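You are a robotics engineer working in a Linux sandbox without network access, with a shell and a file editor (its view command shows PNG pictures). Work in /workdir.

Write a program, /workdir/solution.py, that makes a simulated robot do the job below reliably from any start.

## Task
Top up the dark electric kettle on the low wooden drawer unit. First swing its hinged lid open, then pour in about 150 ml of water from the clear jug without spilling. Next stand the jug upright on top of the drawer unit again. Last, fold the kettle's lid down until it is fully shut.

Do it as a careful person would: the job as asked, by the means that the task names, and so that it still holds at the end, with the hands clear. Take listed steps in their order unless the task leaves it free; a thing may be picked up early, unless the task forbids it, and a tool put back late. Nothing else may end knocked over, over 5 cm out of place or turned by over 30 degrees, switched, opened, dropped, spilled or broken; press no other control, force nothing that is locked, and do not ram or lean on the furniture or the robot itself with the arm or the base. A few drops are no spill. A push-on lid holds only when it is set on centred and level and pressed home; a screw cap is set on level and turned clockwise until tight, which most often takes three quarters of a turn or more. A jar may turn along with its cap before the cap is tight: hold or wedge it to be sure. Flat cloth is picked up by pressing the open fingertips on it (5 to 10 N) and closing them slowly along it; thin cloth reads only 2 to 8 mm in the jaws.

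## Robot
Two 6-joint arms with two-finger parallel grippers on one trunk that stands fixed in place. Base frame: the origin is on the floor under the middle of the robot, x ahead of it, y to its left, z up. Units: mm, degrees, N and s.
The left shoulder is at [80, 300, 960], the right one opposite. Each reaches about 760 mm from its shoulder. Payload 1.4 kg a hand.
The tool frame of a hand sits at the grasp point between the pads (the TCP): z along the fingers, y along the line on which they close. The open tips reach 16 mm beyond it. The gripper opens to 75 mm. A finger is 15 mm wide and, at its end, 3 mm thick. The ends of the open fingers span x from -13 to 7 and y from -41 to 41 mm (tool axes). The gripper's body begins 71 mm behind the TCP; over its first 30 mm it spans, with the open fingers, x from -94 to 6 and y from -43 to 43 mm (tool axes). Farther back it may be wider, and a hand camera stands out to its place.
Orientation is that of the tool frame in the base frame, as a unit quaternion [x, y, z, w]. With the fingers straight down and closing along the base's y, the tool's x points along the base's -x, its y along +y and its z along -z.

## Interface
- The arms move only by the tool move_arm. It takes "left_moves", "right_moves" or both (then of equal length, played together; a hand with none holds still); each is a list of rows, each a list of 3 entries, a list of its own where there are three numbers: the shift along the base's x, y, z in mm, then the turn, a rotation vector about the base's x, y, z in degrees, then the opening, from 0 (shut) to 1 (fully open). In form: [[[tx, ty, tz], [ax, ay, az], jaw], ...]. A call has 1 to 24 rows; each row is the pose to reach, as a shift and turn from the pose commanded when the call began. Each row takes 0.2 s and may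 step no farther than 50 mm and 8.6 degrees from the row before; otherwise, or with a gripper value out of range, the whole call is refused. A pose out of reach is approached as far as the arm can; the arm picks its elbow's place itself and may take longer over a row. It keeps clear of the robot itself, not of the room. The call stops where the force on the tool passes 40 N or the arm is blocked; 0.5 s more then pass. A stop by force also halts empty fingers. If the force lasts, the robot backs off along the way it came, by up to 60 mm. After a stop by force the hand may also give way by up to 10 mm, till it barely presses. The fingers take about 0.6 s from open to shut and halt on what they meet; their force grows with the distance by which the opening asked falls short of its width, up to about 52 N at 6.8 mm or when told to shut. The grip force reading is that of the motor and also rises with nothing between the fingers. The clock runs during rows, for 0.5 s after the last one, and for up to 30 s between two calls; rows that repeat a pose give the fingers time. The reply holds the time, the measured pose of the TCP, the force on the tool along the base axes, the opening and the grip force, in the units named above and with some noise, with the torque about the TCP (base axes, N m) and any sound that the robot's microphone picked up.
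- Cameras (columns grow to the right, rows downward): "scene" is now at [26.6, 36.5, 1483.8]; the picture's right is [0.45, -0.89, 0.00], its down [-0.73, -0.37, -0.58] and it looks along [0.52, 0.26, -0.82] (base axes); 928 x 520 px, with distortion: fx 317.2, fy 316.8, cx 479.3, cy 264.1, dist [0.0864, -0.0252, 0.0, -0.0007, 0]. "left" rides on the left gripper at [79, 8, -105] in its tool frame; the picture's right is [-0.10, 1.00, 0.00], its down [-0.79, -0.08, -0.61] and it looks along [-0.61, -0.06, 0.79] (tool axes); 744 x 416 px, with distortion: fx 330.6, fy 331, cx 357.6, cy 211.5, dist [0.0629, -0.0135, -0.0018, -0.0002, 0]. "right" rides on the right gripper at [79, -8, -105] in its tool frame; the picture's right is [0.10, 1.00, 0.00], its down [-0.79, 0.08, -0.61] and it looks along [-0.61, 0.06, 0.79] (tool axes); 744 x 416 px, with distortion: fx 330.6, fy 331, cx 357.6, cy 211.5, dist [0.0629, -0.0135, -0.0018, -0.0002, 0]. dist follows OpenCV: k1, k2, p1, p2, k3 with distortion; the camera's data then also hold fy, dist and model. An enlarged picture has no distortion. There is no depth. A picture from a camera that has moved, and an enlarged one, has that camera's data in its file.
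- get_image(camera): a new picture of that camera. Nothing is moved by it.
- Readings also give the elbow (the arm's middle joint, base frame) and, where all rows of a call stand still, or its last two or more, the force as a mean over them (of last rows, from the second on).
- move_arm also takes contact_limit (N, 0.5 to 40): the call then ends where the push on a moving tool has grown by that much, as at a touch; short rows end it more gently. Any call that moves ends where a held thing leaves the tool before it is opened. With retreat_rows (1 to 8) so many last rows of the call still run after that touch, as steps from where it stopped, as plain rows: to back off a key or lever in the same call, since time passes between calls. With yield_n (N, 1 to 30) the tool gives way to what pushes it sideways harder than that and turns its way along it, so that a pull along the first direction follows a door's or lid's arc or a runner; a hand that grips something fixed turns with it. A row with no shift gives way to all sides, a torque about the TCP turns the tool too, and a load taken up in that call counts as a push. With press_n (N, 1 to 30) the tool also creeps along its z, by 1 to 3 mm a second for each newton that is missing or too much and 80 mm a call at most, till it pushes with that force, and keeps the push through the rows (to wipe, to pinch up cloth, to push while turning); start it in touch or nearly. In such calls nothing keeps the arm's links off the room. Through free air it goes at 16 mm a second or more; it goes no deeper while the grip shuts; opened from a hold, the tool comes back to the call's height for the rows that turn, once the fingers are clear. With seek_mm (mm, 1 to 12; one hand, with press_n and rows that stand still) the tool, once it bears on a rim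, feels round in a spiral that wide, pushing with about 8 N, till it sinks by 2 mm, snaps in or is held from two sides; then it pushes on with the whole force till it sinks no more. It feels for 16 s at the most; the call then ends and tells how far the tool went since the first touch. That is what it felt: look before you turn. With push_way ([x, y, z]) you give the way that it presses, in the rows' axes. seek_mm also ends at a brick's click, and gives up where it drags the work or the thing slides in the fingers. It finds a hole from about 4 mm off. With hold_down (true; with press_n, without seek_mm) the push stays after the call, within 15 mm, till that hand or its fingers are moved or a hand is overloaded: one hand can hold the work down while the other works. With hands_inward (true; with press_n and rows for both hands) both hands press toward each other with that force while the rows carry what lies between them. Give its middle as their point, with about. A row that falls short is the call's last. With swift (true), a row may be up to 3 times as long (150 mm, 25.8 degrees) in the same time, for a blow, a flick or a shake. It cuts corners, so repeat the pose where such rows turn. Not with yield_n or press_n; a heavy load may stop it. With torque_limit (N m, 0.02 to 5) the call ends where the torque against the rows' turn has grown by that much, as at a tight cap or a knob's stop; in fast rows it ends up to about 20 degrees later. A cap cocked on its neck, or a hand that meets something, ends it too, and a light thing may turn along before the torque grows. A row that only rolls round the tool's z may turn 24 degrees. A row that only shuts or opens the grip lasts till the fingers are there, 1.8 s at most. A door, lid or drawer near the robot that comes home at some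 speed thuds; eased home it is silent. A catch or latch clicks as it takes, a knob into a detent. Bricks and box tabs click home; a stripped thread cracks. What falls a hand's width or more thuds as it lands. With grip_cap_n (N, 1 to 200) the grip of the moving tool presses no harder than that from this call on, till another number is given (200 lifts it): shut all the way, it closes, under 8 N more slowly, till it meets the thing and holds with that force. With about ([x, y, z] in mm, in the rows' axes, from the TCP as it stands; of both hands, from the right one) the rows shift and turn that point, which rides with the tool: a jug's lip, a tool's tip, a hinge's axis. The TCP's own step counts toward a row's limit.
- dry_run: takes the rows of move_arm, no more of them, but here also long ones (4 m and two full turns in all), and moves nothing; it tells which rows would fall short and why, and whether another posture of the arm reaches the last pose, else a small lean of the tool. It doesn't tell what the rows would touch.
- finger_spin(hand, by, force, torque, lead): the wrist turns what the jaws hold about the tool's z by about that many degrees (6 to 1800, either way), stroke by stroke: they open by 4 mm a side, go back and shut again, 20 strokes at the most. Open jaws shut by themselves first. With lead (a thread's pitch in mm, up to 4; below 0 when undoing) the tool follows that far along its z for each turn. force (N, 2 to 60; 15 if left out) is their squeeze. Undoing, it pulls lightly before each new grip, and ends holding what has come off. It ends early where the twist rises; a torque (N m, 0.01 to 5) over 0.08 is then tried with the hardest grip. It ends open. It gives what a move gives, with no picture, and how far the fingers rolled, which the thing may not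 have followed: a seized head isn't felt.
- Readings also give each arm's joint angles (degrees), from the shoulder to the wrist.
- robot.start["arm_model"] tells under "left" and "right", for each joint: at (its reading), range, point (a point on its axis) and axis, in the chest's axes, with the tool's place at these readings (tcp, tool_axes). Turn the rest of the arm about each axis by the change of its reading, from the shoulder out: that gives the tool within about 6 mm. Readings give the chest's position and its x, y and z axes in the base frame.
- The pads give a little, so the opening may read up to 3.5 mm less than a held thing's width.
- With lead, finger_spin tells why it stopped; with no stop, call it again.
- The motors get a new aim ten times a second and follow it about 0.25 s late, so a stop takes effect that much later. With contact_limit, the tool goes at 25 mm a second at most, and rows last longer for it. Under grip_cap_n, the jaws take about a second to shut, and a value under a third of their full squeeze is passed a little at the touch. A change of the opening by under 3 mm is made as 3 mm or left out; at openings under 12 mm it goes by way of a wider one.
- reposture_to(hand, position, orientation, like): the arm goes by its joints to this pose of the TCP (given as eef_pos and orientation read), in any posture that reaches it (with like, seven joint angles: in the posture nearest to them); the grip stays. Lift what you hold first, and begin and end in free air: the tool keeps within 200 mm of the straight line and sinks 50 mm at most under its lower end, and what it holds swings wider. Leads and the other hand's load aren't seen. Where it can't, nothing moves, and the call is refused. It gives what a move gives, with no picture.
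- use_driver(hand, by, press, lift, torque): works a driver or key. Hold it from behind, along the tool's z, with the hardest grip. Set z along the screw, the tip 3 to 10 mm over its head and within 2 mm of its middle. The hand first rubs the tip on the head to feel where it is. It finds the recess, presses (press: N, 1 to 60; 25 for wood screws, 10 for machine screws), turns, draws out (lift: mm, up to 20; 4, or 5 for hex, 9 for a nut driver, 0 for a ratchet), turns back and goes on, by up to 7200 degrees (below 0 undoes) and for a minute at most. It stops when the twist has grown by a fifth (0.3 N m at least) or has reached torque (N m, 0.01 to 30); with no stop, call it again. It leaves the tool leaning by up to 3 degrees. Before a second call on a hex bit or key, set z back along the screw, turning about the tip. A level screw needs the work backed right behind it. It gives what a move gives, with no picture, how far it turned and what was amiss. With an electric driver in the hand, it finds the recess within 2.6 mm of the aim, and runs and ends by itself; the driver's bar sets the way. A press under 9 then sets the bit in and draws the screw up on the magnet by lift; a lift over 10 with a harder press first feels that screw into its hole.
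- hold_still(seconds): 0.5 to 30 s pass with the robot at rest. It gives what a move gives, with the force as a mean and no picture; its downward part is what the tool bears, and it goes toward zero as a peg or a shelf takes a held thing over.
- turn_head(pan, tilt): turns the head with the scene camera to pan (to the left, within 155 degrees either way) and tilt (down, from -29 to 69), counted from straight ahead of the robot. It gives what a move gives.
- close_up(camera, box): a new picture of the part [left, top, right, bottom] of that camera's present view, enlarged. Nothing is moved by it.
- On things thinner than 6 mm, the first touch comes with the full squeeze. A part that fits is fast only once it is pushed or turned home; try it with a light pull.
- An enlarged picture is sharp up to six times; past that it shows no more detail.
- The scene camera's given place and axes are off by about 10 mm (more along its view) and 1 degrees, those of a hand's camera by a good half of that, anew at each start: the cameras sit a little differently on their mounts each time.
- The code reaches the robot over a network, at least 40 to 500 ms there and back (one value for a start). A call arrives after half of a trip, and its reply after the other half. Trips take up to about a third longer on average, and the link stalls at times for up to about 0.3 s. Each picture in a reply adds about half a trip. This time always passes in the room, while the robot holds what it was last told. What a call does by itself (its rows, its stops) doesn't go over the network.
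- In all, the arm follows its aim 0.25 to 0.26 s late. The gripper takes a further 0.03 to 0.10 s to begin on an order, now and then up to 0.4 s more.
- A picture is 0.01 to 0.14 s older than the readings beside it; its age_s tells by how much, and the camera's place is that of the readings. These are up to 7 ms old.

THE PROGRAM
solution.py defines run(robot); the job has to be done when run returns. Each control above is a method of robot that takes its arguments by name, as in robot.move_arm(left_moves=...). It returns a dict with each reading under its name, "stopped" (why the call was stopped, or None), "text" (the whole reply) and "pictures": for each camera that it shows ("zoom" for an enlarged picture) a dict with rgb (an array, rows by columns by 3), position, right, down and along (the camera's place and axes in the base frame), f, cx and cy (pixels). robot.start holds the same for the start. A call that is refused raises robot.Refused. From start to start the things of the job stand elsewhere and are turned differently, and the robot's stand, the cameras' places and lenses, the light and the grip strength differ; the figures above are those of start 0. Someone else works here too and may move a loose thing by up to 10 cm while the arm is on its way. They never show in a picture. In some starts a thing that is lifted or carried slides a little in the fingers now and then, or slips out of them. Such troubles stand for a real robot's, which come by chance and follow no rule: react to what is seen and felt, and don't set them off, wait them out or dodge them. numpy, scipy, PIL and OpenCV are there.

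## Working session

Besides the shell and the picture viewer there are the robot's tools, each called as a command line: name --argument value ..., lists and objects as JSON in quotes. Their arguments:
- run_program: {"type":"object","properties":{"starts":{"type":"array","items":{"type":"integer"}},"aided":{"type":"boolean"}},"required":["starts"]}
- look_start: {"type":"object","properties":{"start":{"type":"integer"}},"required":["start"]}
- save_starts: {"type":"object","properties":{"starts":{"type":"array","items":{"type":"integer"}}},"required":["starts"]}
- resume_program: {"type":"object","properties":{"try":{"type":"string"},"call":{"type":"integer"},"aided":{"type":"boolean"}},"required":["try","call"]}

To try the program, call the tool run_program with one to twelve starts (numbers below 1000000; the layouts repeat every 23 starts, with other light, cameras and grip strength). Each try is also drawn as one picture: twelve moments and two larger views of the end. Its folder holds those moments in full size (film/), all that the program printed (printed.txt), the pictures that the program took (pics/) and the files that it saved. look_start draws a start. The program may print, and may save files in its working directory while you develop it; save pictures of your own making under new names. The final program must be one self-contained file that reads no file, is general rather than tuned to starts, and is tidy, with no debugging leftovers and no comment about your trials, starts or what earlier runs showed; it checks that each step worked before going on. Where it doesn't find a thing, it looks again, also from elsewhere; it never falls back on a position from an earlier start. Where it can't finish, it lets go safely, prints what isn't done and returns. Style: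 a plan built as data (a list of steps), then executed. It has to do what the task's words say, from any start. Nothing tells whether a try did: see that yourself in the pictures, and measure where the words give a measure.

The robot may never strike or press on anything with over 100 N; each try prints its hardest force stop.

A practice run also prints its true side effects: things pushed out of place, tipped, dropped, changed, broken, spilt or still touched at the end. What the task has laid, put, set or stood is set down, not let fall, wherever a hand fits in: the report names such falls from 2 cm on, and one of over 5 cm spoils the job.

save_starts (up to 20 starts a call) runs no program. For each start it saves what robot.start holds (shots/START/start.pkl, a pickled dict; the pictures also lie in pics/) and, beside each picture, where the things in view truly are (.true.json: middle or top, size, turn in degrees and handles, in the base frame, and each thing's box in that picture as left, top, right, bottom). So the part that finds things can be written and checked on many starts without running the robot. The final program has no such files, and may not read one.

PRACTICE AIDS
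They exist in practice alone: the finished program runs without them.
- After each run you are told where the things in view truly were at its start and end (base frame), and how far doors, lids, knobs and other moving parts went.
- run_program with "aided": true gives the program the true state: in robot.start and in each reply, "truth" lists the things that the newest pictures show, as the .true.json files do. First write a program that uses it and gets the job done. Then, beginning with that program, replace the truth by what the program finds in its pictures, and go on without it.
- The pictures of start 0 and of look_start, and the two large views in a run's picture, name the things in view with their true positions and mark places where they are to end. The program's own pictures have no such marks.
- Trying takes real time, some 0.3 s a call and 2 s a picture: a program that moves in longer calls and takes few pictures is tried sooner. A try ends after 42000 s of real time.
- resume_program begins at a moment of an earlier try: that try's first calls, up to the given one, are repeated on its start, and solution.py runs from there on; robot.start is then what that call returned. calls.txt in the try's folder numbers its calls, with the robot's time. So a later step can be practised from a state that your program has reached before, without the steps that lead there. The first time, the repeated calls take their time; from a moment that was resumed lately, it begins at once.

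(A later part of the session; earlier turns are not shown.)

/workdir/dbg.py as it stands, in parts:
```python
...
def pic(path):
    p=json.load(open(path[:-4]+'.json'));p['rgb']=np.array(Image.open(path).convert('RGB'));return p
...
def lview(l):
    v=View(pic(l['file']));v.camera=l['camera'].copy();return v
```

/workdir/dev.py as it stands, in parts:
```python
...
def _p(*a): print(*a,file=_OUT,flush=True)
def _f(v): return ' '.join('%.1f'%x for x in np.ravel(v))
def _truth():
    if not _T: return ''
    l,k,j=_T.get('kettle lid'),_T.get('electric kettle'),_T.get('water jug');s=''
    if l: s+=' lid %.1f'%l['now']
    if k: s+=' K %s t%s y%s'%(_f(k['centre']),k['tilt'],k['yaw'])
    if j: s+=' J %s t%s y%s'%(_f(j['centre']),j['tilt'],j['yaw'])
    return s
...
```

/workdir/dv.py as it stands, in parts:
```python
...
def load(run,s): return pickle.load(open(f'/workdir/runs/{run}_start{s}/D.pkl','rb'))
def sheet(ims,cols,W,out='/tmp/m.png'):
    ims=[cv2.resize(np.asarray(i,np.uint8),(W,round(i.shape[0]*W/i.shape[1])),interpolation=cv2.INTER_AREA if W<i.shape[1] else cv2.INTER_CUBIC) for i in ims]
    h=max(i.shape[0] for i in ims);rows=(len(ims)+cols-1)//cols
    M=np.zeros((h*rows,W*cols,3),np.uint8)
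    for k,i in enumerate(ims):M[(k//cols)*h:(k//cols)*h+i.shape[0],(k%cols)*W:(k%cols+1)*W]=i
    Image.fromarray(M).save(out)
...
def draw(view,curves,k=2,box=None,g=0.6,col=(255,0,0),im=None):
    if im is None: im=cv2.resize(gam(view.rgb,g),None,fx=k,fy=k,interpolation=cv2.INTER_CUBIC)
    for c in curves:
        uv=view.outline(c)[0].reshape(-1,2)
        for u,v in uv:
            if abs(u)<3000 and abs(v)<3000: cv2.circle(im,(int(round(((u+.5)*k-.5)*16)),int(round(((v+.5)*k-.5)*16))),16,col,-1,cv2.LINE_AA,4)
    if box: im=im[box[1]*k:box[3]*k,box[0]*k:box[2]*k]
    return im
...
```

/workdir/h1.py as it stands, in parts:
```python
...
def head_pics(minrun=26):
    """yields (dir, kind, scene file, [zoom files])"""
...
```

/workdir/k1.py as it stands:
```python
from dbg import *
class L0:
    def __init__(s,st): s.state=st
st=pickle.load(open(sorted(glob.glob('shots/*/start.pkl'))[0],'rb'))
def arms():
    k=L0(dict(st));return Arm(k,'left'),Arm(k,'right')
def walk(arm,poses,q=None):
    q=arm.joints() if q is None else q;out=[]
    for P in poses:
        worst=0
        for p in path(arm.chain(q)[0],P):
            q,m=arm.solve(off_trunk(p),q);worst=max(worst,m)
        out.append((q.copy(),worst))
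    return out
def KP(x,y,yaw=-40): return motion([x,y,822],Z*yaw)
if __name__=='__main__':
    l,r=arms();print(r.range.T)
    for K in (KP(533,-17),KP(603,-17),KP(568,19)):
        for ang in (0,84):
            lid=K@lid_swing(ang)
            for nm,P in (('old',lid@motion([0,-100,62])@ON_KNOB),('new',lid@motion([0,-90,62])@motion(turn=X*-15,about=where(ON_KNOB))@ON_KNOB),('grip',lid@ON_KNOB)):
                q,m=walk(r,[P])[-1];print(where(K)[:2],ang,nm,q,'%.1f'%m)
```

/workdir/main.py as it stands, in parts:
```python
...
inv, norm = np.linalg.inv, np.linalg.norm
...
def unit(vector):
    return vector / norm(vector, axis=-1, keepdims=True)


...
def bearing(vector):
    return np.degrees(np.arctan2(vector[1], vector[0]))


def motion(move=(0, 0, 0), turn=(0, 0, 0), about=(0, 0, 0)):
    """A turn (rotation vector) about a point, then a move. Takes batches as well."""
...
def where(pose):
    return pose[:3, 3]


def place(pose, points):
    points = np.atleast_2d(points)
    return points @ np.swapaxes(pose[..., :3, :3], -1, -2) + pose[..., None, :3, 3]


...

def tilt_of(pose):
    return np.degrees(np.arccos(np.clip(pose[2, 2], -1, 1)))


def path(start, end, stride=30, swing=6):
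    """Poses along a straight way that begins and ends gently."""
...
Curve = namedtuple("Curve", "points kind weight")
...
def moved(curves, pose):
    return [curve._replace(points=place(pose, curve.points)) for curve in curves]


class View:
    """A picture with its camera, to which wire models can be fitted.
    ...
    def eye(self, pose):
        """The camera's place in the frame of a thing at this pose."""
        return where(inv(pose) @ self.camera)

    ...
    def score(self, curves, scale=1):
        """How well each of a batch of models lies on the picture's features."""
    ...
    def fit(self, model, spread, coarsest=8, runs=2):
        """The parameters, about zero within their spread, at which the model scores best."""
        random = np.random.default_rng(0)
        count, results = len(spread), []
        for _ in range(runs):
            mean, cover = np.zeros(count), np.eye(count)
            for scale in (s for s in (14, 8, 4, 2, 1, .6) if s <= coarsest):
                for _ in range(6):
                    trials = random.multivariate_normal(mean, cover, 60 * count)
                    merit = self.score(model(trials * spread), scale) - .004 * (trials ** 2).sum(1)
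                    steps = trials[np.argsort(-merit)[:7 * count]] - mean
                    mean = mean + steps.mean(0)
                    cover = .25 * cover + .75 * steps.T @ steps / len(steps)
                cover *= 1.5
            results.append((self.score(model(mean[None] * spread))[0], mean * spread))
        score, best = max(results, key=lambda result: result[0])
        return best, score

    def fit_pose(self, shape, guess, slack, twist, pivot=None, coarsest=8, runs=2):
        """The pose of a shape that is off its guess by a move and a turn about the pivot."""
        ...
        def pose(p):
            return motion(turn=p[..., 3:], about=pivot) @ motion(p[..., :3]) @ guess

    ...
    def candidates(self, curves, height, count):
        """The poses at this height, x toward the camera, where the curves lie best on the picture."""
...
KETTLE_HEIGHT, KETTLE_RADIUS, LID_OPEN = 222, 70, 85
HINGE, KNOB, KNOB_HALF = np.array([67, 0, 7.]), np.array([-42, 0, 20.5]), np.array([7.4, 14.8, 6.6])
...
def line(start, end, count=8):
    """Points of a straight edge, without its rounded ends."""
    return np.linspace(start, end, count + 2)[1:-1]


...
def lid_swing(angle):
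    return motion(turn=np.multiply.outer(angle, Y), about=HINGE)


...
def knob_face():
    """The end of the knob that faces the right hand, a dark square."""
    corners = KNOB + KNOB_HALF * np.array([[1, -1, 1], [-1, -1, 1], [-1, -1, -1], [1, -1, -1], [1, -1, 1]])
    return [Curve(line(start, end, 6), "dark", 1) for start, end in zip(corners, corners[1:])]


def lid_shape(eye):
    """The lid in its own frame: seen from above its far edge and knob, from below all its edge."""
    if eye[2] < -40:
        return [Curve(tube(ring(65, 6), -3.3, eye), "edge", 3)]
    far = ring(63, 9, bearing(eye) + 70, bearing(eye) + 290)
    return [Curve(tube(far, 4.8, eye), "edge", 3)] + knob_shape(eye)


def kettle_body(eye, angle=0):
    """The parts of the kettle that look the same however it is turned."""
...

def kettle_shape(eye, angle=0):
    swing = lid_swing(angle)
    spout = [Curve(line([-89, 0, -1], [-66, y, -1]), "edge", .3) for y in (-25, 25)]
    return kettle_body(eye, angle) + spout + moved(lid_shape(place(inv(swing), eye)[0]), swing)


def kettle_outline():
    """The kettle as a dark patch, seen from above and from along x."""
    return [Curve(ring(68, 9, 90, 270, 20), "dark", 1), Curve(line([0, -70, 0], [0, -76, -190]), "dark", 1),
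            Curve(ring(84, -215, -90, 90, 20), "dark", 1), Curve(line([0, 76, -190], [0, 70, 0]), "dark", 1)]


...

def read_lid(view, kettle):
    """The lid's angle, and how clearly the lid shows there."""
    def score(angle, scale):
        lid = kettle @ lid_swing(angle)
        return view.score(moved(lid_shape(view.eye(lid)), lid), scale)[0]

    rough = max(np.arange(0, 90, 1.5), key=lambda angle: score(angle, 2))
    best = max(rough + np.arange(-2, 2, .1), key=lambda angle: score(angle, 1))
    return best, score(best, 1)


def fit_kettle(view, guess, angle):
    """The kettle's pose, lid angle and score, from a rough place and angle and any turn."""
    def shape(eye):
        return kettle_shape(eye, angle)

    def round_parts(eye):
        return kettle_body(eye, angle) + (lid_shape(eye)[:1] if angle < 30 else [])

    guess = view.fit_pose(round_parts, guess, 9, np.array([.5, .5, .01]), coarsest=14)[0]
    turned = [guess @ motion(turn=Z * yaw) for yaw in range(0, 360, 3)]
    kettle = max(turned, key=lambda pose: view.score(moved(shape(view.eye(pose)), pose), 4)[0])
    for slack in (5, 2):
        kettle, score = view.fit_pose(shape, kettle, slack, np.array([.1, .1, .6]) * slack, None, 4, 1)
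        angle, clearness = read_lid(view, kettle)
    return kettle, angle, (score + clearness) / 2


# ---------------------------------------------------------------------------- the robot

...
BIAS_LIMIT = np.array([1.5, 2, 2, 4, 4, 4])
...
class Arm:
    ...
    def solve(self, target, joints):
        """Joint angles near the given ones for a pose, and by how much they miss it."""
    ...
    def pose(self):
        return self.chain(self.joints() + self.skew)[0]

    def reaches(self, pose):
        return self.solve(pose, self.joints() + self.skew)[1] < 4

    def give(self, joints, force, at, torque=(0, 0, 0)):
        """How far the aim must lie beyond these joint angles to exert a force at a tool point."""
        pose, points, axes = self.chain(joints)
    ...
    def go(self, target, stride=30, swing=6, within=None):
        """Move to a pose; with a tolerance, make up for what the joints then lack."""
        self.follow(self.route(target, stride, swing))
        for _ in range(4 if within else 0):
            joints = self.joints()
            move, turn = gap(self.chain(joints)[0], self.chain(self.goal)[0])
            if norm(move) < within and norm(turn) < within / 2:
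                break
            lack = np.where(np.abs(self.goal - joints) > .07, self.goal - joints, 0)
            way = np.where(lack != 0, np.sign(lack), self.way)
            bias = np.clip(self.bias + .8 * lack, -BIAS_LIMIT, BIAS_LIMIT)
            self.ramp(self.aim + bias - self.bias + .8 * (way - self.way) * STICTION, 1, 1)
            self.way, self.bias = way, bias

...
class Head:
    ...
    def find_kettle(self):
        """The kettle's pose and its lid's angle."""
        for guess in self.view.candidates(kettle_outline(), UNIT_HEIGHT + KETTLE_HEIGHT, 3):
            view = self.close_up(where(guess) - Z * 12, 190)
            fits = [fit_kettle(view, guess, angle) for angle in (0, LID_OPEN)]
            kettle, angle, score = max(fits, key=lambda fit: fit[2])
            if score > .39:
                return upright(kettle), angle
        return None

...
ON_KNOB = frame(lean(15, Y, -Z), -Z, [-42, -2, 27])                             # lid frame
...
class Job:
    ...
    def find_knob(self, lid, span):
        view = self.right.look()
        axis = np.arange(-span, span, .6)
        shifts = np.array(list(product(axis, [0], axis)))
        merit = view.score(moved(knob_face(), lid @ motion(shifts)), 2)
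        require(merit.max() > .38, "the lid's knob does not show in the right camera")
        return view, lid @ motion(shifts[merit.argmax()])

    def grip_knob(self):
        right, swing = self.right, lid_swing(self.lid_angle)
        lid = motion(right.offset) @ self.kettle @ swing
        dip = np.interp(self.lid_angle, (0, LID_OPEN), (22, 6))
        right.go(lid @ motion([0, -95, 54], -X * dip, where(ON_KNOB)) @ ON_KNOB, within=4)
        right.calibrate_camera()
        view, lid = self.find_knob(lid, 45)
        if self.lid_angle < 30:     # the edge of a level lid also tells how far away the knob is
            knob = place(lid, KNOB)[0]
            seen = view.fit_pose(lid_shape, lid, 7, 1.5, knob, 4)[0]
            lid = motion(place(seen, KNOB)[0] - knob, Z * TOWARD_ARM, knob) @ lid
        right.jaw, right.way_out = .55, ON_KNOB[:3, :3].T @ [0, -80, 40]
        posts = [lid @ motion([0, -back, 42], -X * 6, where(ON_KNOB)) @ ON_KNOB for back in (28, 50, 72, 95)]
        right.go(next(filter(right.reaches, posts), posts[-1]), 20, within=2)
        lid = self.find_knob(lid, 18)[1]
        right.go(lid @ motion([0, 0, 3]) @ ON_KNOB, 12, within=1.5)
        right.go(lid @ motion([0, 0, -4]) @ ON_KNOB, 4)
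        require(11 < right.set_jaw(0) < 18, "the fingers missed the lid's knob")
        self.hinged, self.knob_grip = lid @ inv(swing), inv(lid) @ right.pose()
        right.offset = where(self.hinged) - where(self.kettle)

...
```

View /tmp/m.png

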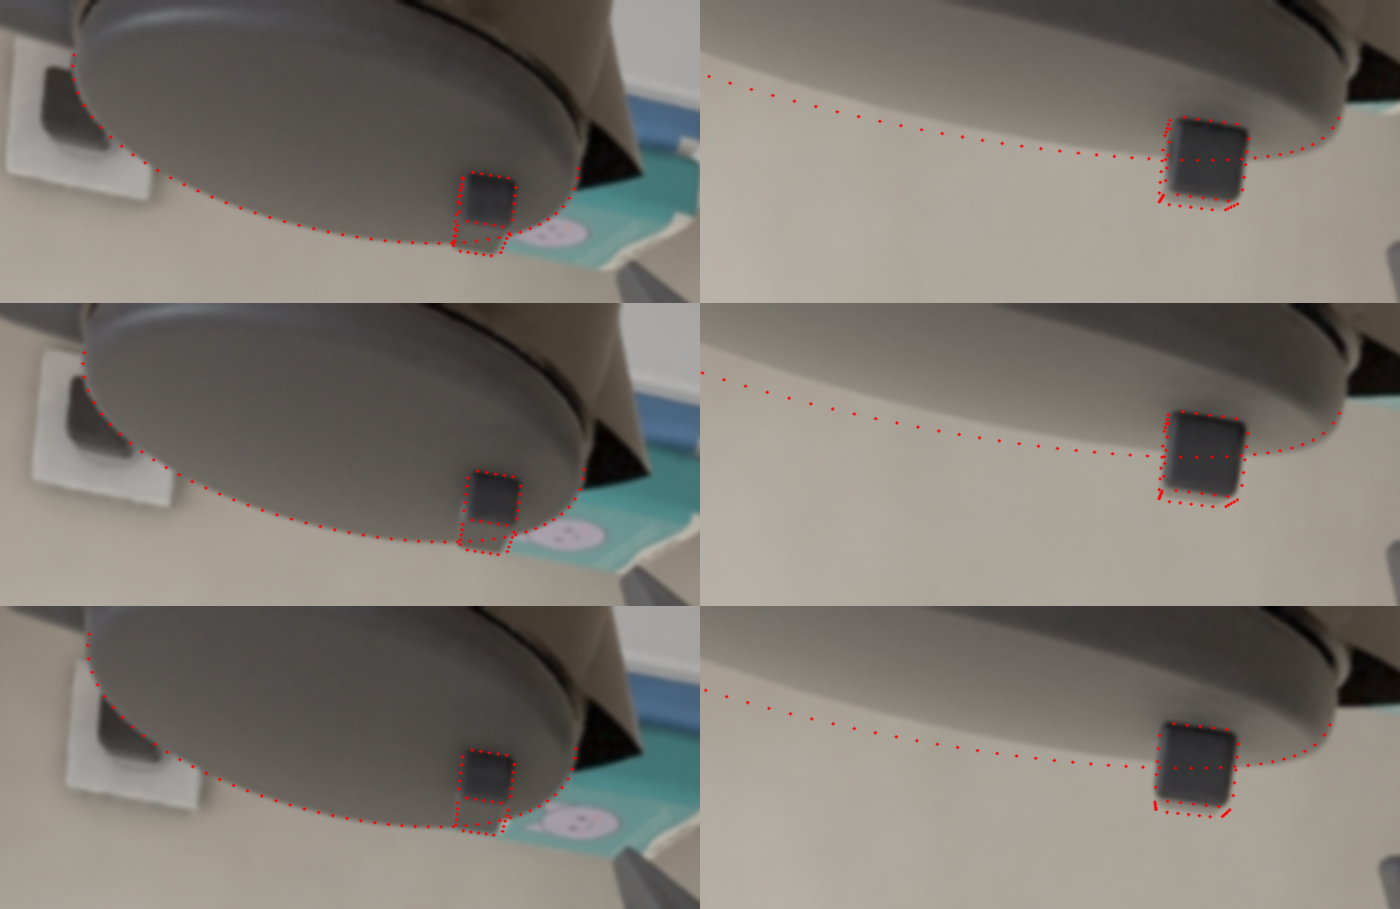

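```bash
cd /workdir && python - <<'E'
s=open('main.py').read()
def rep(a,b):
    global s
    assert s.count(a)==1,a
    s=s.replace(a,b)
rep('''def tilt_of(pose):
    return np.degrees(np.arccos(np.clip(pose[2, 2], -1, 1)))


''','')
rep('''                    trials = random.multivariate_normal(mean, cover, 60 * count)
                    merit = self.score(model(trials * spread), scale) - .004 * (trials ** 2).sum(1)
                    steps = trials[np.argsort(-merit)[:7 * count]] - mean
''','''                    draws = random.multivariate_normal(mean, cover, 60 * count)
                    merit = self.score(model(draws * spread), scale) - .004 * (draws ** 2).sum(1)
                    steps = draws[np.argsort(-merit)[:7 * count]] - mean
''')
rep('''    def reaches(self, pose):
        return self.solve(pose, self.joints() + self.skew)[1] < 4
''','''    def reaches(self, pose):
        """Whether the arm gets to this pose without stretching."""
        joints, miss = self.solve(pose, self.joints() + self.skew)
        return miss < 4 and joints[2] > 28
''')
rep('''            bias = np.clip(self.bias + .8 * lack, -BIAS_LIMIT, BIAS_LIMIT)
''','''            room = (BIAS_LIMIT - np.sign(lack) * self.bias) / (np.abs(lack) + 1e-9)
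            bias = np.clip(self.bias + lack * np.clip(room.min(), .15, .8), -BIAS_LIMIT, BIAS_LIMIT)
''')
rep('''        return view, lid @ motion(shifts[merit.argmax()])
''','''        return view, lid @ motion(shifts[merit.argmax()])
''')
rep('''        lid = self.find_knob(lid, 18)[1]
        right.go(lid @ motion([0, 0, 3]) @ ON_KNOB, 12, within=1.5)
        right.go(lid @ motion([0, 0, -4]) @ ON_KNOB, 4)
''','''        lid = range_knob(*self.find_knob(lid, 18))
        right.go(lid @ motion(Z * 3) @ ON_KNOB, 12, within=1.5)
        right.go(lid @ motion(Z * -9) @ ON_KNOB, 4)     # until the fingers lie on the lid
''')
rep('''def read_lid(view, kettle):''','''def range_knob(view, lid):
    """The lid, moved most of the way to the distance that the size of its knob tells."""
    face = KNOB - Y * KNOB_HALF[1]
    axes = np.array([X, unit(face - view.eye(lid)), Z])

    def model(p):
        return moved(knob_face(), lid @ motion(p[..., :3] @ axes, p[..., 3:] * Y, face))

    best, _ = view.fit(model, np.array([1, 12, 1, 3]), 2)
    return lid @ motion(np.clip(best[:3] * [1, .75, 1], -22, 22) @ axes)


def read_lid(view, kettle):''')
open('main.py','w').write(s)
d=open('dev.py').read()
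d=d.replace("def _truth():","def tilt_of(pose): return np.degrees(np.arccos(np.clip(pose[2, 2], -1, 1)))\ndef _truth():")
d+='''_rk=range_knob
def range_knob(v,lid):
    r=_rk(v,lid);_p('   range',_f(where(inv(lid)@r)),'q',_f(_J[0].right.joints()),'bias',_f(_J[0].right.bias));return r
'''
open('dev.py','w').write(d)
E
cat h1.py h5.py h8.py
```

```text
from dbg import *
import re,os
def head_pics(minrun=26):
    """yields (dir, kind, scene file, [zoom files])"""
    for d in sorted(glob.glob('runs/0[23]*_start*')):
        if int(d[5:8])<minrun: continue
        fs=sorted(glob.glob(d+'/pics/*.png'));cur=None
        for f in fs+['x_scene.png']:
            if '000_' in f: continue
            if f.endswith('scene.png'):
                if cur and cur[1]: yield d,cur[0],cur[1]
                cur=(f,[])
            elif f.endswith('zoom.png') and cur: cur[1].append(f)
if __name__=='__main__':
    for d,s,z in head_pics(33):
        print(d,s[-13:],[round(json.load(open(f[:-4]+'.json'))['f']) for f in z])
from dbg import *
R=pickle.load(open('/tmp/h2.pkl','rb'))
last=None
for d,s,z,g,(a,b) in R:
    if d!=last: print('\n'+d[5:],end=' ');last=d
    w,l=(a,b) if a[1]>b[1] else (b,a)
    print('| %.0f y%.0f %02.0f:%02.0f'%(w[0],w[3],100*w[1],100*l[1]),end=' ')
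from h1 import *
ims=[]
for d,s,z in head_pics(35):
    if not d.endswith('111') or not 1100<json.load(open(z[0][:-4]+'.json'))['f']<1400: continue
    sv=View(pic(s));v=View(pic(z[0]));g=next(sv.candidates(kettle_outline(),822,3));o=[]
    for ang in (0,85):
        K,A,sc=fit_kettle(v,g,ang);o.append('%.0f y%.0f %.2f lid %.2f'%(A,bearing(K[:3,0]),sc,read_lid(v,K)[1]))
    print(s[-13:],*o,where(K),sep=' | ');ims.append(draw(v,moved(kettle_shape(v.eye(K),A),K),2,(280,20,680,500)))
sheet(ims[2:4]+ims[6:8],4,390)
```

```bash
cd /workdir && cat > h9.py <<'E'
from h1 import *
def fit2(view, guess, angles):
    def shape(eye):
        return kettle_shape(eye, angle)
    def round_parts(eye):
        return kettle_body(eye, angles[0]) + (lid_shape(eye)[:1] if angles[0] < 30 else [])
    def merit(choice):
        pose, lid = choice
        return view.score(moved(kettle_shape(view.eye(pose), lid), pose), 4)[0]
    guess = view.fit_pose(round_parts, guess, 9, np.array([.5, .5, .01]), coarsest=14)[0]
    kettle, angle = max(product((guess @ motion(turn=Z * yaw) for yaw in range(0, 360, 3)), angles), key=merit)
    for slack in (5, 2):
        kettle, score = view.fit_pose(shape, kettle, slack, np.array([.1, .1, .6]) * slack, None, 4, 1)
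        angle, clearness = read_lid(view, kettle)
    return kettle, angle, (score + clearness) / 2
ims=[]
for d,s,z in head_pics(32):
    if not d.endswith(('035_start111','036_start110','032_start66')) or not 1100<json.load(open(z[0][:-4]+'.json'))['f']<1400: continue
    sv=View(pic(s));v=View(pic(z[0]));g=next(sv.candidates(kettle_outline(),822,3));o=[]
    for f,ang in ((fit_kettle,0),(fit_kettle,85),(fit2,range(85,40,-5))):
        t=time.time();K,A,sc=f(v,g,ang);o.append('%.0f y%.0f %.2f (%.1fs)'%(A,bearing(K[:3,0]),sc,time.time()-t))
    print(d[5:],s[-13:],*o,where(K),sep=' | ')
    if 30<A<80: ims.append(draw(v,moved(kettle_shape(v.eye(K),A),K),2,(280,20,680,500)))
sheet(ims[-8:],4,350)
E
python h9.py
```

```text
035_start111 | 002_scene.png | 0 y-38 0.45 (0.9s) | 90 y-30 0.27 (0.6s) | 44 y178 0.31 (1.7s) | [603.3  -9.8 798.8]
035_start111 | 060_scene.png | 0 y175 0.28 (0.9s) | 82 y-39 0.46 (0.6s) | 82 y-40 0.43 (1.6s) | [609.5 -11.8 785.1]
035_start111 | 096_scene.png | 0 y176 0.27 (0.9s) | 82 y-39 0.43 (0.6s) | 82 y-39 0.41 (1.6s) | [614.1 -18.4 785. ]
035_start111 | 141_scene.png | 0 y176 0.24 (1.0s) | 83 y-39 0.43 (0.6s) | 82 y-40 0.41 (1.6s) | [609.3 -11.8 785.1]
035_start111 | 165_scene.png | -0 y-177 0.27 (1.0s) | 72 y-34 0.34 (0.7s) | 72 y-37 0.38 (1.6s) | [603.8 -11.  789.5]
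035_start111 | 170_scene.png | 0 y-178 0.26 (1.0s) | 72 y-34 0.37 (0.6s) | 75 y-39 0.43 (1.6s) | [601.6  -6.5 781.8]
035_start111 | 175_scene.png | 0 y-179 0.28 (0.9s) | 72 y-35 0.32 (0.7s) | 71 y-36 0.33 (1.6s) | [605.3 -18.  794. ]
035_start111 | 180_scene.png | -0 y-178 0.27 (1.0s) | 72 y-35 0.34 (0.6s) | 75 y-39 0.44 (1.7s) | [617.7 -10.8 788.8]
036_start110 | 002_scene.png | 0 y-40 0.49 (1.0s) | 86 y-31 0.25 (0.6s) | 55 y-28 0.27 (1.7s) | [531.  -19.4 831.8]
036_start110 | 055_scene.png | -0 y174 0.31 (1.0s) | 83 y-38 0.53 (0.7s) | 83 y-38 0.53 (1.8s) | [542.3 -19.4 807.5]
036_start110 | 101_scene.png | -0 y178 0.35 (1.0s) | 83 y-38 0.53 (0.7s) | 83 y-38 0.53 (1.7s) | [542.5 -19.2 807.3]
036_start110 | 146_scene.png | -1 y124 0.32 (1.0s) | 83 y-38 0.52 (0.7s) | 83 y-38 0.52 (1.7s) | [542.2 -19.3 808.4]
036_start110 | 163_scene.png | 0 y-52 0.30 (0.9s) | 61 y-35 0.38 (0.6s) | 61 y-35 0.38 (1.7s) | [538.1 -20.  814.8]
036_start110 | 168_scene.png | 1 y-36 0.48 (1.0s) | 0 y-35 0.26 (0.8s) | 60 y-41 0.28 (1.6s) | [527.5 -18.3 834.3]
036_start110 | 193_scene.png | 0 y-37 0.48 (1.0s) | 55 y-37 0.26 (0.7s) | 54 y-22 0.27 (1.7s) | [540.  -20.6 824.2]
```

View /tmp/m.png

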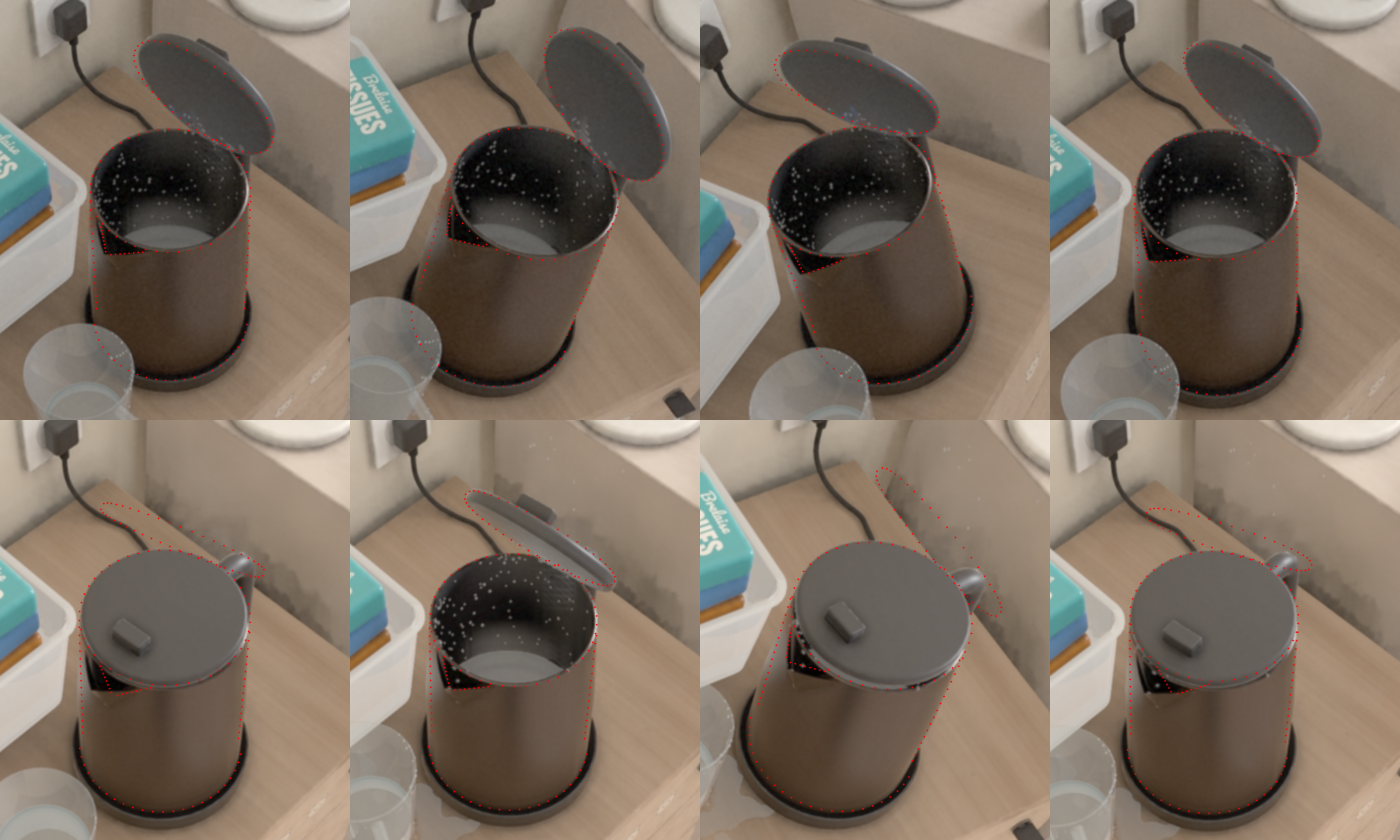

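```bash
cd /workdir && cat > h10.py <<'E'
from h1 import *
from multiprocessing import Pool
def fit2(view, guess, angles):
    def round_parts(eye):
        return kettle_body(eye, angles[0]) + (lid_shape(eye)[:1] if angles[0] < 30 else [])
    def merit(choice):
        pose, lid = choice
        return view.score(moved(kettle_shape(view.eye(pose), lid), pose), 4)[0]
    def model(p):
        pose = kettle @ motion(p[..., :3], p[..., 3:6])
        return moved(body, pose) + moved(lid, pose @ lid_swing(angle + p[..., 6]))
    guess = view.fit_pose(round_parts, guess, 9, np.array([.5, .5, .01]), coarsest=14)[0]
    kettle, angle = max(product((guess @ motion(turn=Z * yaw) for yaw in range(0, 360, 3)), angles), key=merit)
    for slack,co in ((5,4), (2,2)):
        body=kettle_body(view.eye(kettle),angle)+[Curve(line([-89, 0, -1], [-66, y, -1]), "edge", .3) for y in (-25, 25)]
        lid=lid_shape(view.eye(kettle@lid_swing(angle)))
        p,score=view.fit(model,np.array([1,1,1,.1,.1,.6,.5*(angle>30)+.001])*slack,co,2)
        kettle=kettle@motion(p[:3],p[3:6])
        angle, clearness = read_lid(view, kettle)
    return kettle, angle, (score + clearness) / 2
def one(a):
    d,s,z=a
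    sv=View(pic(s));v=View(pic(z[0]));g=next(sv.candidates(kettle_outline(),822,3));o=[]
    for f,ang in ((fit_kettle,0),(fit_kettle,85),(fit2,[0]),(fit2,range(85,40,-5))):
        K,A,sc=f(v,g,ang);o.append((A,bearing(K[:3,0]),sc,where(K)))
    return d,s,o
if __name__=='__main__':
    cv2.setNumThreads(1)
    W=[(d,s,z) for d,s,z in head_pics(35) if 1100<json.load(open(z[0][:-4]+'.json'))['f']<1400]
    R=Pool(2).map(one,W);last=None
    for d,s,o in R:
        if d!=last: print('\n'+d[5:8],d[14:],end=' ');last=d
        for a,b in (o[:2],o[2:]):
            w,l=(a,b) if a[2]>b[2] else (b,a)
            print('%.0f y%.0f z%.0f %02.0f:%02.0f'%(w[0],-w[1],w[3][2]-800,100*w[2],100*l[2]),end=' > ' if a is o[0] else ' | ')
E
time OMP_NUM_THREADS=1 python h10.py
```

```text
035 100 0 y39 z25 46:38 > 0 y40 z25 46:25 | 82 y41 z13 47:31 > 83 y41 z11 47:31 | 83 y41 z14 45:28 > 83 y41 z11 46:28 | 82 y41 z14 44:26 > 82 y41 z19 40:27 | 0 y40 z24 44:36 > 0 y40 z24 44:23 | 
035 101 0 y39 z36 46:37 > 0 y39 z36 46:27 | 85 y43 z24 48:32 > 83 y43 z31 43:32 | 85 y43 z25 49:33 > 83 y43 z30 44:34 | 85 y43 z21 42:33 > 85 y43 z21 43:33 | 0 y41 z37 45:26 > 0 y41 z37 45:27 | 
035 102 0 y39 z32 48:42 > 0 y39 z32 48:24 | 85 y42 z21 50:31 > 82 y42 z26 45:33 | 85 y42 z21 47:30 > 82 y42 z26 42:30 | 85 y42 z21 50:32 > 84 y42 z19 50:32 | 0 y40 z33 48:25 > 0 y40 z33 48:28 | 
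035 103 -0 y37 z43 46:24 > -0 y37 z43 46:26 | -0 y39 z44 46:23 > -0 y39 z44 46:24 | 0 y41 z50 48:24 > 0 y41 z50 48:25 | 85 y42 z32 51:30 > 84 y43 z36 53:30 | 85 y42 z32 52:28 > 83 y42 z31 46:28 | 85 y43 z34 49:30 > 84 y43 z36 51:30 | -0 y38 z43 45:25 > -0 y39 z44 45:27 | 
035 104 -0 y38 z30 45:24 > -0 y38 z30 45:25 | 85 y41 z22 49:30 > 85 y41 z22 50:30 | 85 y41 z21 50:34 > 85 y41 z22 51:34 | 85 y41 z21 47:34 > 85 y41 z22 48:34 | -0 y37 z29 45:18 > -0 y37 z29 46:25 | 
035 105 -0 y39 z23 44:38 > -0 y39 z23 43:26 | 81 y42 z23 43:31 > 81 y42 z24 43:33 | 81 y42 z22 41:30 > 82 y43 z23 41:30 | 85 y42 z19 45:31 > 83 y43 z18 47:32 | 0 y42 z29 44:21 > 0 y43 z30 44:24 | 
035 106 0 y39 z11 47:27 > 0 y38 z11 47:30 | 85 y42 z0 49:35 > 84 y41 z-3 50:35 | 85 y41 z-0 49:32 > 84 y41 z-1 49:33 | 85 y42 z-1 45:32 > 84 y41 z-2 46:32 | -0 y38 z12 44:25 > 0 y38 z12 44:25 | 
035 107 0 y39 z21 47:24 > 0 y39 z21 46:28 | 85 y41 z9 50:35 > 84 y40 z8 50:35 | 85 y40 z5 38:25 > 85 y41 z6 37:25 | 85 y41 z10 48:31 > 84 y40 z9 49:30 | 85 y41 z7 47:35 > 84 y40 z8 47:33 | 0 y40 z21 46:23 > 0 y40 z21 46:24 | 
035 108 0 y39 z27 48:26 > 0 y39 z27 48:33 | 82 y43 z15 50:32 > 83 y43 z13 51:32 | 82 y43 z15 50:32 > 83 y43 z14 50:32 | 80 y42 z19 41:30 > 82 y43 z20 43:30 | -0 y40 z20 45:23 > -0 y40 z20 45:34 | 
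035 109 -0 y36 z47 48:29 > -0 y36 z47 48:31 | 82 y40 z37 56:33 > 82 y40 z37 56:34 | 82 y40 z37 44:32 > 82 y41 z40 55:32 | 82 y41 z30 46:44 > 82 y41 z38 54:31 | -0 y36 z46 47:25 > -0 y36 z46 47:31 | 
035 110 0 y38 z21 49:41 > 0 y39 z21 49:27 | 84 y39 z5 51:33 > 84 y38 z7 53:33 | 84 y39 z5 52:36 > 84 y38 z7 54:36 | 84 y39 z6 50:25 > 84 y39 z8 52:26 | 0 y37 z22 50:40 > 0 y38 z22 50:26 | 
035 111 0 y38 z-10 45:27 > 0 y38 z-10 45:29 | 82 y39 z-19 46:28 > 82 y39 z-18 45:28 | 82 y39 z-17 43:27 > 82 y39 z-17 43:27 | 83 y39 z-18 43:24 > 83 y40 z-16 42:25 | 72 y34 z-13 34:27 > 73 y38 z-13 42:28 | 72 y34 z-16 37:26 > 73 y39 z-16 41:26 | 72 y35 z-11 32:28 > 72 y38 z-11 41:28 | 72 y35 z-10 34:27 > 73 y39 z-11 42:28 | 
036 103 -0 y36 z43 46:23 > -0 y37 z43 47:28 | 85 y40 z34 51:30 > 84 y40 z35 51:30 | 85 y40 z33 50:28 > 84 y40 z35 50:28 | 85 y40 z35 49:28 > 84 y40 z36 50:27 | -0 y37 z43 46:24 > -0 y37 z43 46:24 | 
036 110 0 y40 z21 49:25 > 0 y40 z21 49:27 | 83 y38 z8 53:31 > 83 y39 z6 52:31 | 83 y38 z7 53:35 > 83 y39 z6 52:35 | 83 y38 z8 52:32 > 83 y38 z8 52:32 | 61 y35 z14 38:30 > 62 y36 z11 40:30 | 1 y36 z14 48:26 > 1 y35 z15 48:28 | 0 y37 z22 48:26 > 0 y37 z22 48:27 | 
036 111 0 y38 z-10 46:29 > 0 y38 z-10 46:29 | 82 y39 z-17 45:27 > 82 y39 z-17 45:29 | 82 y39 z-15 42:30 > 82 y39 z-15 42:29 | 82 y39 z-16 41:25 > 82 y40 z-15 40:25 | 0 y35 z-10 43:25 > 0 y35 z-10 43:26 | 
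real	3m19.212s
user	6m12.512s
sys	0m1.019s
```

```bash
cd /workdir && python - <<'E'
s=open('main.py').read()
def rep(a,b):
    global s
    assert s.count(a)==1,a
    s=s.replace(a,b)
i=s.index('def fit_kettle(');j=s.index('# ---------------------------------------------------------------------------- the robot')
s=s[:i]+'''def fit_kettle(view, guess, angles):
    """The kettle's pose, lid angle and score, from a rough place, any turn and these lid angles."""
    def round_parts(eye):
        return kettle_body(eye, angles[0]) + (lid_shape(eye)[:1] if angles[0] < 30 else [])

    def merit(choice):
        return view.score(moved(kettle_shape(view.eye(choice[0]), choice[1]), choice[0]), 4)[0]

    def model(p):
        pose = kettle @ motion(p[..., :3], p[..., 3:6])
        return moved(body, pose) + moved(lid, pose @ lid_swing(angle + p[..., 6]))

    guess = view.fit_pose(round_parts, guess, 9, np.array([.5, .5, .01]), coarsest=14)[0]
    turned = [guess @ motion(turn=Z * yaw) for yaw in range(0, 360, 3)]
    kettle, angle = max(product(turned, angles), key=merit)
    for slack in (5, 2):
        body = kettle_body(view.eye(kettle), angle) + spout_shape()
        lid = lid_shape(view.eye(kettle @ lid_swing(angle)))
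        spread = slack * np.array([1, 1, 1, .1, .1, .6, .5 if angle > 30 else .001])
        best, score = view.fit(model, spread, slack, 4)
        kettle = kettle @ motion(best[:3], best[3:6])
        angle, clearness = read_lid(view, kettle)
    return kettle, angle, (score + clearness) / 2


'''+s[j:]
rep('''def kettle_shape(eye, angle=0):
    swing = lid_swing(angle)
    spout = [Curve(line([-89, 0, -1], [-66, y, -1]), "edge", .3) for y in (-25, 25)]
    return kettle_body(eye, angle) + spout + moved(lid_shape(place(inv(swing), eye)[0]), swing)
''','''def spout_shape():
    return [Curve(line([-89, 0, -1], [-66, y, -1]), "edge", .3) for y in (-25, 25)]


def kettle_shape(eye, angle=0):
    swing = lid_swing(angle)
    return kettle_body(eye, angle) + spout_shape() + moved(lid_shape(place(inv(swing), eye)[0]), swing)
''')
rep('''            fits = [fit_kettle(view, guess, angle) for angle in (0, LID_OPEN)]
''','''            fits = [fit_kettle(view, guess, angles) for angles in ([0], range(LID_OPEN, 40, -5))]
''')
rep('if score > .39:','if score > .36:')
open('main.py','w').write(s)
E
cat > h11.py <<'E'
from h1 import *
from multiprocessing import Pool
def one(a):
    d,s,z=a
    sv=View(pic(s));v=View(pic(z[0]));g=next(sv.candidates(kettle_outline(),822,3));o=[]
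    for ang in ([0],range(85,40,-5)):
        K,A,sc=fit_kettle(v,g,ang);o.append((A,bearing(K[:3,0]),sc,where(K)))
    return d,s,o
if __name__=='__main__':
    cv2.setNumThreads(1)
    W=[(d,s,z) for d,s,z in head_pics(35) if 1100<json.load(open(z[0][:-4]+'.json'))['f']<1400 and d[-3:] in('100','101','102','103','107','111') and d[5:8]=='035']
    R=Pool(2).map(one,W);last=None
    for d,s,(a,b) in R:
        if d!=last: print('\n'+d[5:8],d[14:],end=' ');last=d
        w,l=(a,b) if a[2]>b[2] else (b,a)
        print('%.0f y%.0f z%.0f %02.0f:%02.0f'%(w[0],-w[1],w[3][2]-800,100*w[2],100*l[2]),end=' | ')
E
time OMP_NUM_THREADS=1 python h11.py
cat > n8.py <<'E'
from k1 import *
D=pickle.load(open('/tmp/knobs.pkl','rb'))
l,r=arms()
for c in D[-14:]:
    lk=c['looks'][1];lid=range_knob(lview(lk),c['lid2'])
    posts=[c['lid1'] @ motion([0, -back, 42], -X * 6, where(ON_KNOB)) @ ON_KNOB for back in (28, 50, 72, 95)]
    print(c['s'],c['ang'],where(inv(c['lid2'])@lid),'elbows',[round(r.solve(p,lk['q'])[0][2]) for p in posts],'grip',r.solve(lid@motion(Z*3)@ON_KNOB,lk['q']))
for c in D:
    if c['ang']>30 and c['s']%23 in (1,19,20):
        lk=c['looks'][1];lid=range_knob(lview(lk),c['lid2'])
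        posts=[c['lid1'] @ motion([0, -back, 42], -X * 6, where(ON_KNOB)) @ ON_KNOB for back in (28, 50, 72, 95)]
        print('far',c['s'],where(inv(c['lid2'])@lid),'elbows',[round(r.solve(p,lk['q'])[0][2]) for p in posts],'grip',r.solve(lid@motion(Z*3)@ON_KNOB,lk['q']))
E
python n8.py
```

```text
035 100 0 y40 z25 47:25 | 83 y41 z11 47:31 | 83 y41 z11 46:28 | 82 y41 z19 40:27 | 0 y40 z24 44:23 | 
035 101 0 y39 z36 46:27 | 83 y43 z31 43:33 | 83 y43 z30 45:34 | 85 y43 z22 42:33 | 0 y41 z37 45:27 | 
035 102 0 y39 z32 48:24 | 82 y42 z26 45:33 | 82 y42 z26 42:30 | 84 y42 z19 50:32 | 0 y40 z33 48:28 | 
035 103 -0 y37 z43 46:26 | -0 y39 z44 46:25 | 0 y41 z50 48:25 | 84 y43 z36 53:30 | 83 y42 z31 47:28 | 84 y43 z36 51:30 | -0 y39 z44 45:28 | 
035 107 0 y39 z21 46:28 | 84 y40 z8 50:35 | 85 y40 z4 39:25 | 84 y40 z9 49:30 | 84 y40 z8 47:33 | 0 y40 z21 46:24 | 
035 111 0 y38 z-10 45:29 | 82 y39 z-18 45:28 | 82 y39 z-17 43:27 | 83 y40 z-16 42:25 | 73 y38 z-14 42:28 | 73 y39 z-16 41:26 | 72 y38 z-10 40:28 | 73 y39 z-11 42:28 | 74 84.8 [-0.1  1.   0.2] elbows [79, 85, 90, 95] grip (array([  8.8,  53.6,  89.7, -50.9,  34. ,  83. ]), np.float64(0.01762940908535052))
76 -0.3 [ 0.5 -2.3  0.3] elbows [108, 114, 120, 125] grip (array([ 32.7,  41.5, 107.8, -43.6,  72.8,  -5.1]), np.float64(0.0007002216513209568))
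76 84.7 [  0.4 -13.    1.8] elbows [67, 74, 81, 87] grip (array([ 10.9,  57.6,  79. , -44.4,  38.4,  83.1]), np.float64(0.012641338523716414))
81 -0.2 [ 0.5  7.1 -0.2] elbows [126, 131, 136, 141] grip (array([ 29.2,  39.9, 121.1, -55.1,  70.5,  -5.7]), np.float64(0.0019046578384194252))
81 84.7 [-0.3  9.6 -0. ] elbows [80, 86, 91, 95] grip (array([  6.7,  56.4,  86.9, -50.8,  33.5,  82.8]), np.float64(0.004584602282072211))
89 -0.1 [-0.2  1.9 -0.3] elbows [109, 115, 120, 125] grip (array([ 25.8,  42.1, 108.1, -43.9,  67.1,  -6.6]), np.float64(0.0022504527723285735))
89 84.8 [ 0.2 -1.7  0.4] elbows [47, 57, 65, 72] grip (array([  6.3,  65.2,  63.4, -36.1,  32. ,  82.8]), np.float64(0.0007315045172012846))
103 -0.3 [-0.2  3.7 -0.5] elbows [130, 135, 140, 145] grip (array([ 28.9,  35.9, 127.9, -57.6,  68.7,  -6.3]), np.float64(0.02528146687981102))
103 84.6 [-0.1  3.6 -0.2] elbows [85, 90, 95, 99] grip (array([  5.8,  51.1,  94.4, -52.9,  31.2,  82.5]), np.float64(0.028766509402470598))
110 0.2 [-0.1  9.  -0.5] elbows [126, 131, 136, 141] grip (array([ 28.9,  43. , 119.4, -56.6,  71.6,  -4.9]), np.float64(0.000818644093118249))
110 82.6 [-2.  18.3 -2.7] elbows [66, 73, 78, 83] grip (array([  7.5,  61.9,  75.6, -43.7,  30.6,  79.6]), np.float64(0.0014621053240090015))
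110 1.2 [ 0.   9.3 -0.6] elbows [124, 129, 134, 139] grip (array([ 27.4,  42.3, 118.5, -54.3,  66.2,  -5.5]), np.float64(0.002068244142106423))
111 0.1 [-0.  -0.1  0. ] elbows [104, 110, 116, 122] grip (array([ 25.3,  48.5, 100.9, -43.1,  66.9,  -6.5]), np.float64(0.00015687359928021324))
111 82.4 [-0.2  5.6 -0.3] elbows [16, 34, 47, 56] grip (array([  6.8,  76.1,  44. , -26.4,  31.4,  79.4]), np.float64(0.0015967558577456677))
far 43 [-0.5  3.4 -0.2] elbows [21, 42, 52, 60] grip (array([  7.3,  71.7,  47.7, -24.3,  31.6,  75.4]), np.float64(0.01453350445908176))
far 47 [ 0.4 -6.9  1. ] elbows [51, 60, 68, 74] grip (array([  6.1,  62.4,  68.3, -37.1,  33.2,  79.6]), np.float64(0.003947408447053226))
far 66 [  0.5 -11.    1.2] elbows [47, 57, 65, 72] grip (array([  6.4,  61.9,  67.7, -35. ,  32.3,  77.2]), np.float64(0.011578730755067738))
far 66 [  0.4 -18.2   2.2] elbows [45, 55, 63, 69] grip (array([  6.2,  60.2,  68.8, -32.4,  30.9,  71.6]), np.float64(0.0015767363328984968))
far 65 [ 0.1 11.4 -1.4] elbows [16, 16, 38, 49] grip (array([  7.2,  80.5,  37.1, -25. ,  29.6,  82.9]), np.float64(0.007958832557590027))
far 66 [-0.4  2.9 -0.1] elbows [26, 43, 53, 61] grip (array([  7. ,  71.1,  49.3, -25.4,  31.4,  75.8]), np.float64(0.001110053666130021))
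far 70 [-1.2  5.1 -0.2] elbows [16, 16, 16, 16] grip (array([  7.5,  89. ,  16. , -11.8,  22.7,  81.8]), np.float64(8.040814516192617))
far 88 [-0.2 12.3 -1.4] elbows [47, 56, 64, 71] grip (array([  6.2,  67.6,  60.3, -34.1,  32.1,  79.2]), np.float64(0.0005618359652434682))
far 89 [-0.8  8.2 -0.7] elbows [16, 16, 32, 44] grip (array([  7. ,  81.1,  29.3, -14.8,  27.3,  75.5]), np.float64(0.0039325561260020354))
far 42 [-2.2  9.6  0.1] elbows [16, 16, 38, 49] grip (array([  6.5,  79.8,  37.4, -24.5,  28.2,  82.8]), np.float64(0.01878566715906473))
far 70 [-0.1 -0.9  0.1] elbows [42, 53, 62, 69] grip (array([  6.9,  67.5,  59.5, -34.5,  33.4,  82.5]), np.float64(0.006644363249776498))
far 89 [ 0.2 -1.7  0.4] elbows [47, 57, 65, 72] grip (array([  6.3,  65.2,  63.4, -36.1,  32. ,  82.8]), np.float64(0.0007315045172012846))
far 111 [-0.2  5.6 -0.3] elbows [16, 34, 47, 56] grip (array([  6.8,  76.1,  44. , -26.4,  31.4,  79.4]), np.float64(0.0015967558577456677))
real	1m17.560s
user	2m17.581s
sys	0m0.577s
```

```bash
cd /workdir && python - <<'E'
s=open('main.py').read()
def rep(a,b):
    global s
    assert s.count(a)==1,a
    s=s.replace(a,b)
rep(".5 if angle > 30 else .001])",".5 if len(angles) > 1 else .001])")
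rep("view.fit(model, spread, slack, 4)","view.fit(model, spread, slack)")
rep('''            fits = [fit_kettle(view, guess, angles) for angles in ([0], range(LID_OPEN, 40, -5))]
''','''            fits = [fit_kettle(view, guess, angles) for angles in ([0], [LID_OPEN], range(45, 81, 5))]
''')
open('main.py','w').write(s)
h=open('h11.py').read().replace("([0],range(85,40,-5))","([0],[85],range(45,81,5))").replace("for d,s,(a,b) in R:","for d,s,(a,b,c) in R:\n        b=max(b,c,key=lambda x:x[2])")
open('h11.py','w').write(h)
E
time OMP_NUM_THREADS=1 python h11.py; cat main.py dev.py > solution.py; python -c "import solution"
```

```text
035 100 0 y40 z25 46:38 | 83 y41 z11 47:31 | 83 y41 z11 46:28 | 82 y41 z14 43:27 | 0 y40 z24 44:36 | 
035 101 0 y39 z36 46:36 | 85 y43 z24 48:32 | 85 y43 z25 49:34 | 85 y44 z24 45:33 | 0 y41 z37 45:27 | 
035 102 0 y39 z32 48:41 | 85 y42 z22 50:33 | 85 y42 z22 47:30 | 85 y42 z21 50:32 | 0 y40 z33 48:28 | 
035 103 -0 y37 z43 46:26 | -0 y39 z44 46:24 | 0 y41 z50 48:25 | 85 y42 z32 51:30 | 85 y42 z32 52:28 | 84 y43 z34 49:30 | -0 y39 z44 45:27 | 
035 107 0 y39 z21 46:28 | 84 y40 z8 50:35 | 85 y40 z4 39:25 | 84 y40 z9 49:30 | 85 y40 z7 47:33 | 0 y40 z21 46:24 | 
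035 111 0 y38 z-10 45:29 | 82 y39 z-19 46:28 | 82 y39 z-17 43:27 | 83 y39 z-18 43:25 | 73 y38 z-13 42:28 | 73 y39 z-16 41:26 | 72 y38 z-10 40:28 | 73 y39 z-11 42:28 | real	1m13.415s
user	2m11.562s
sys	0m0.494s
```

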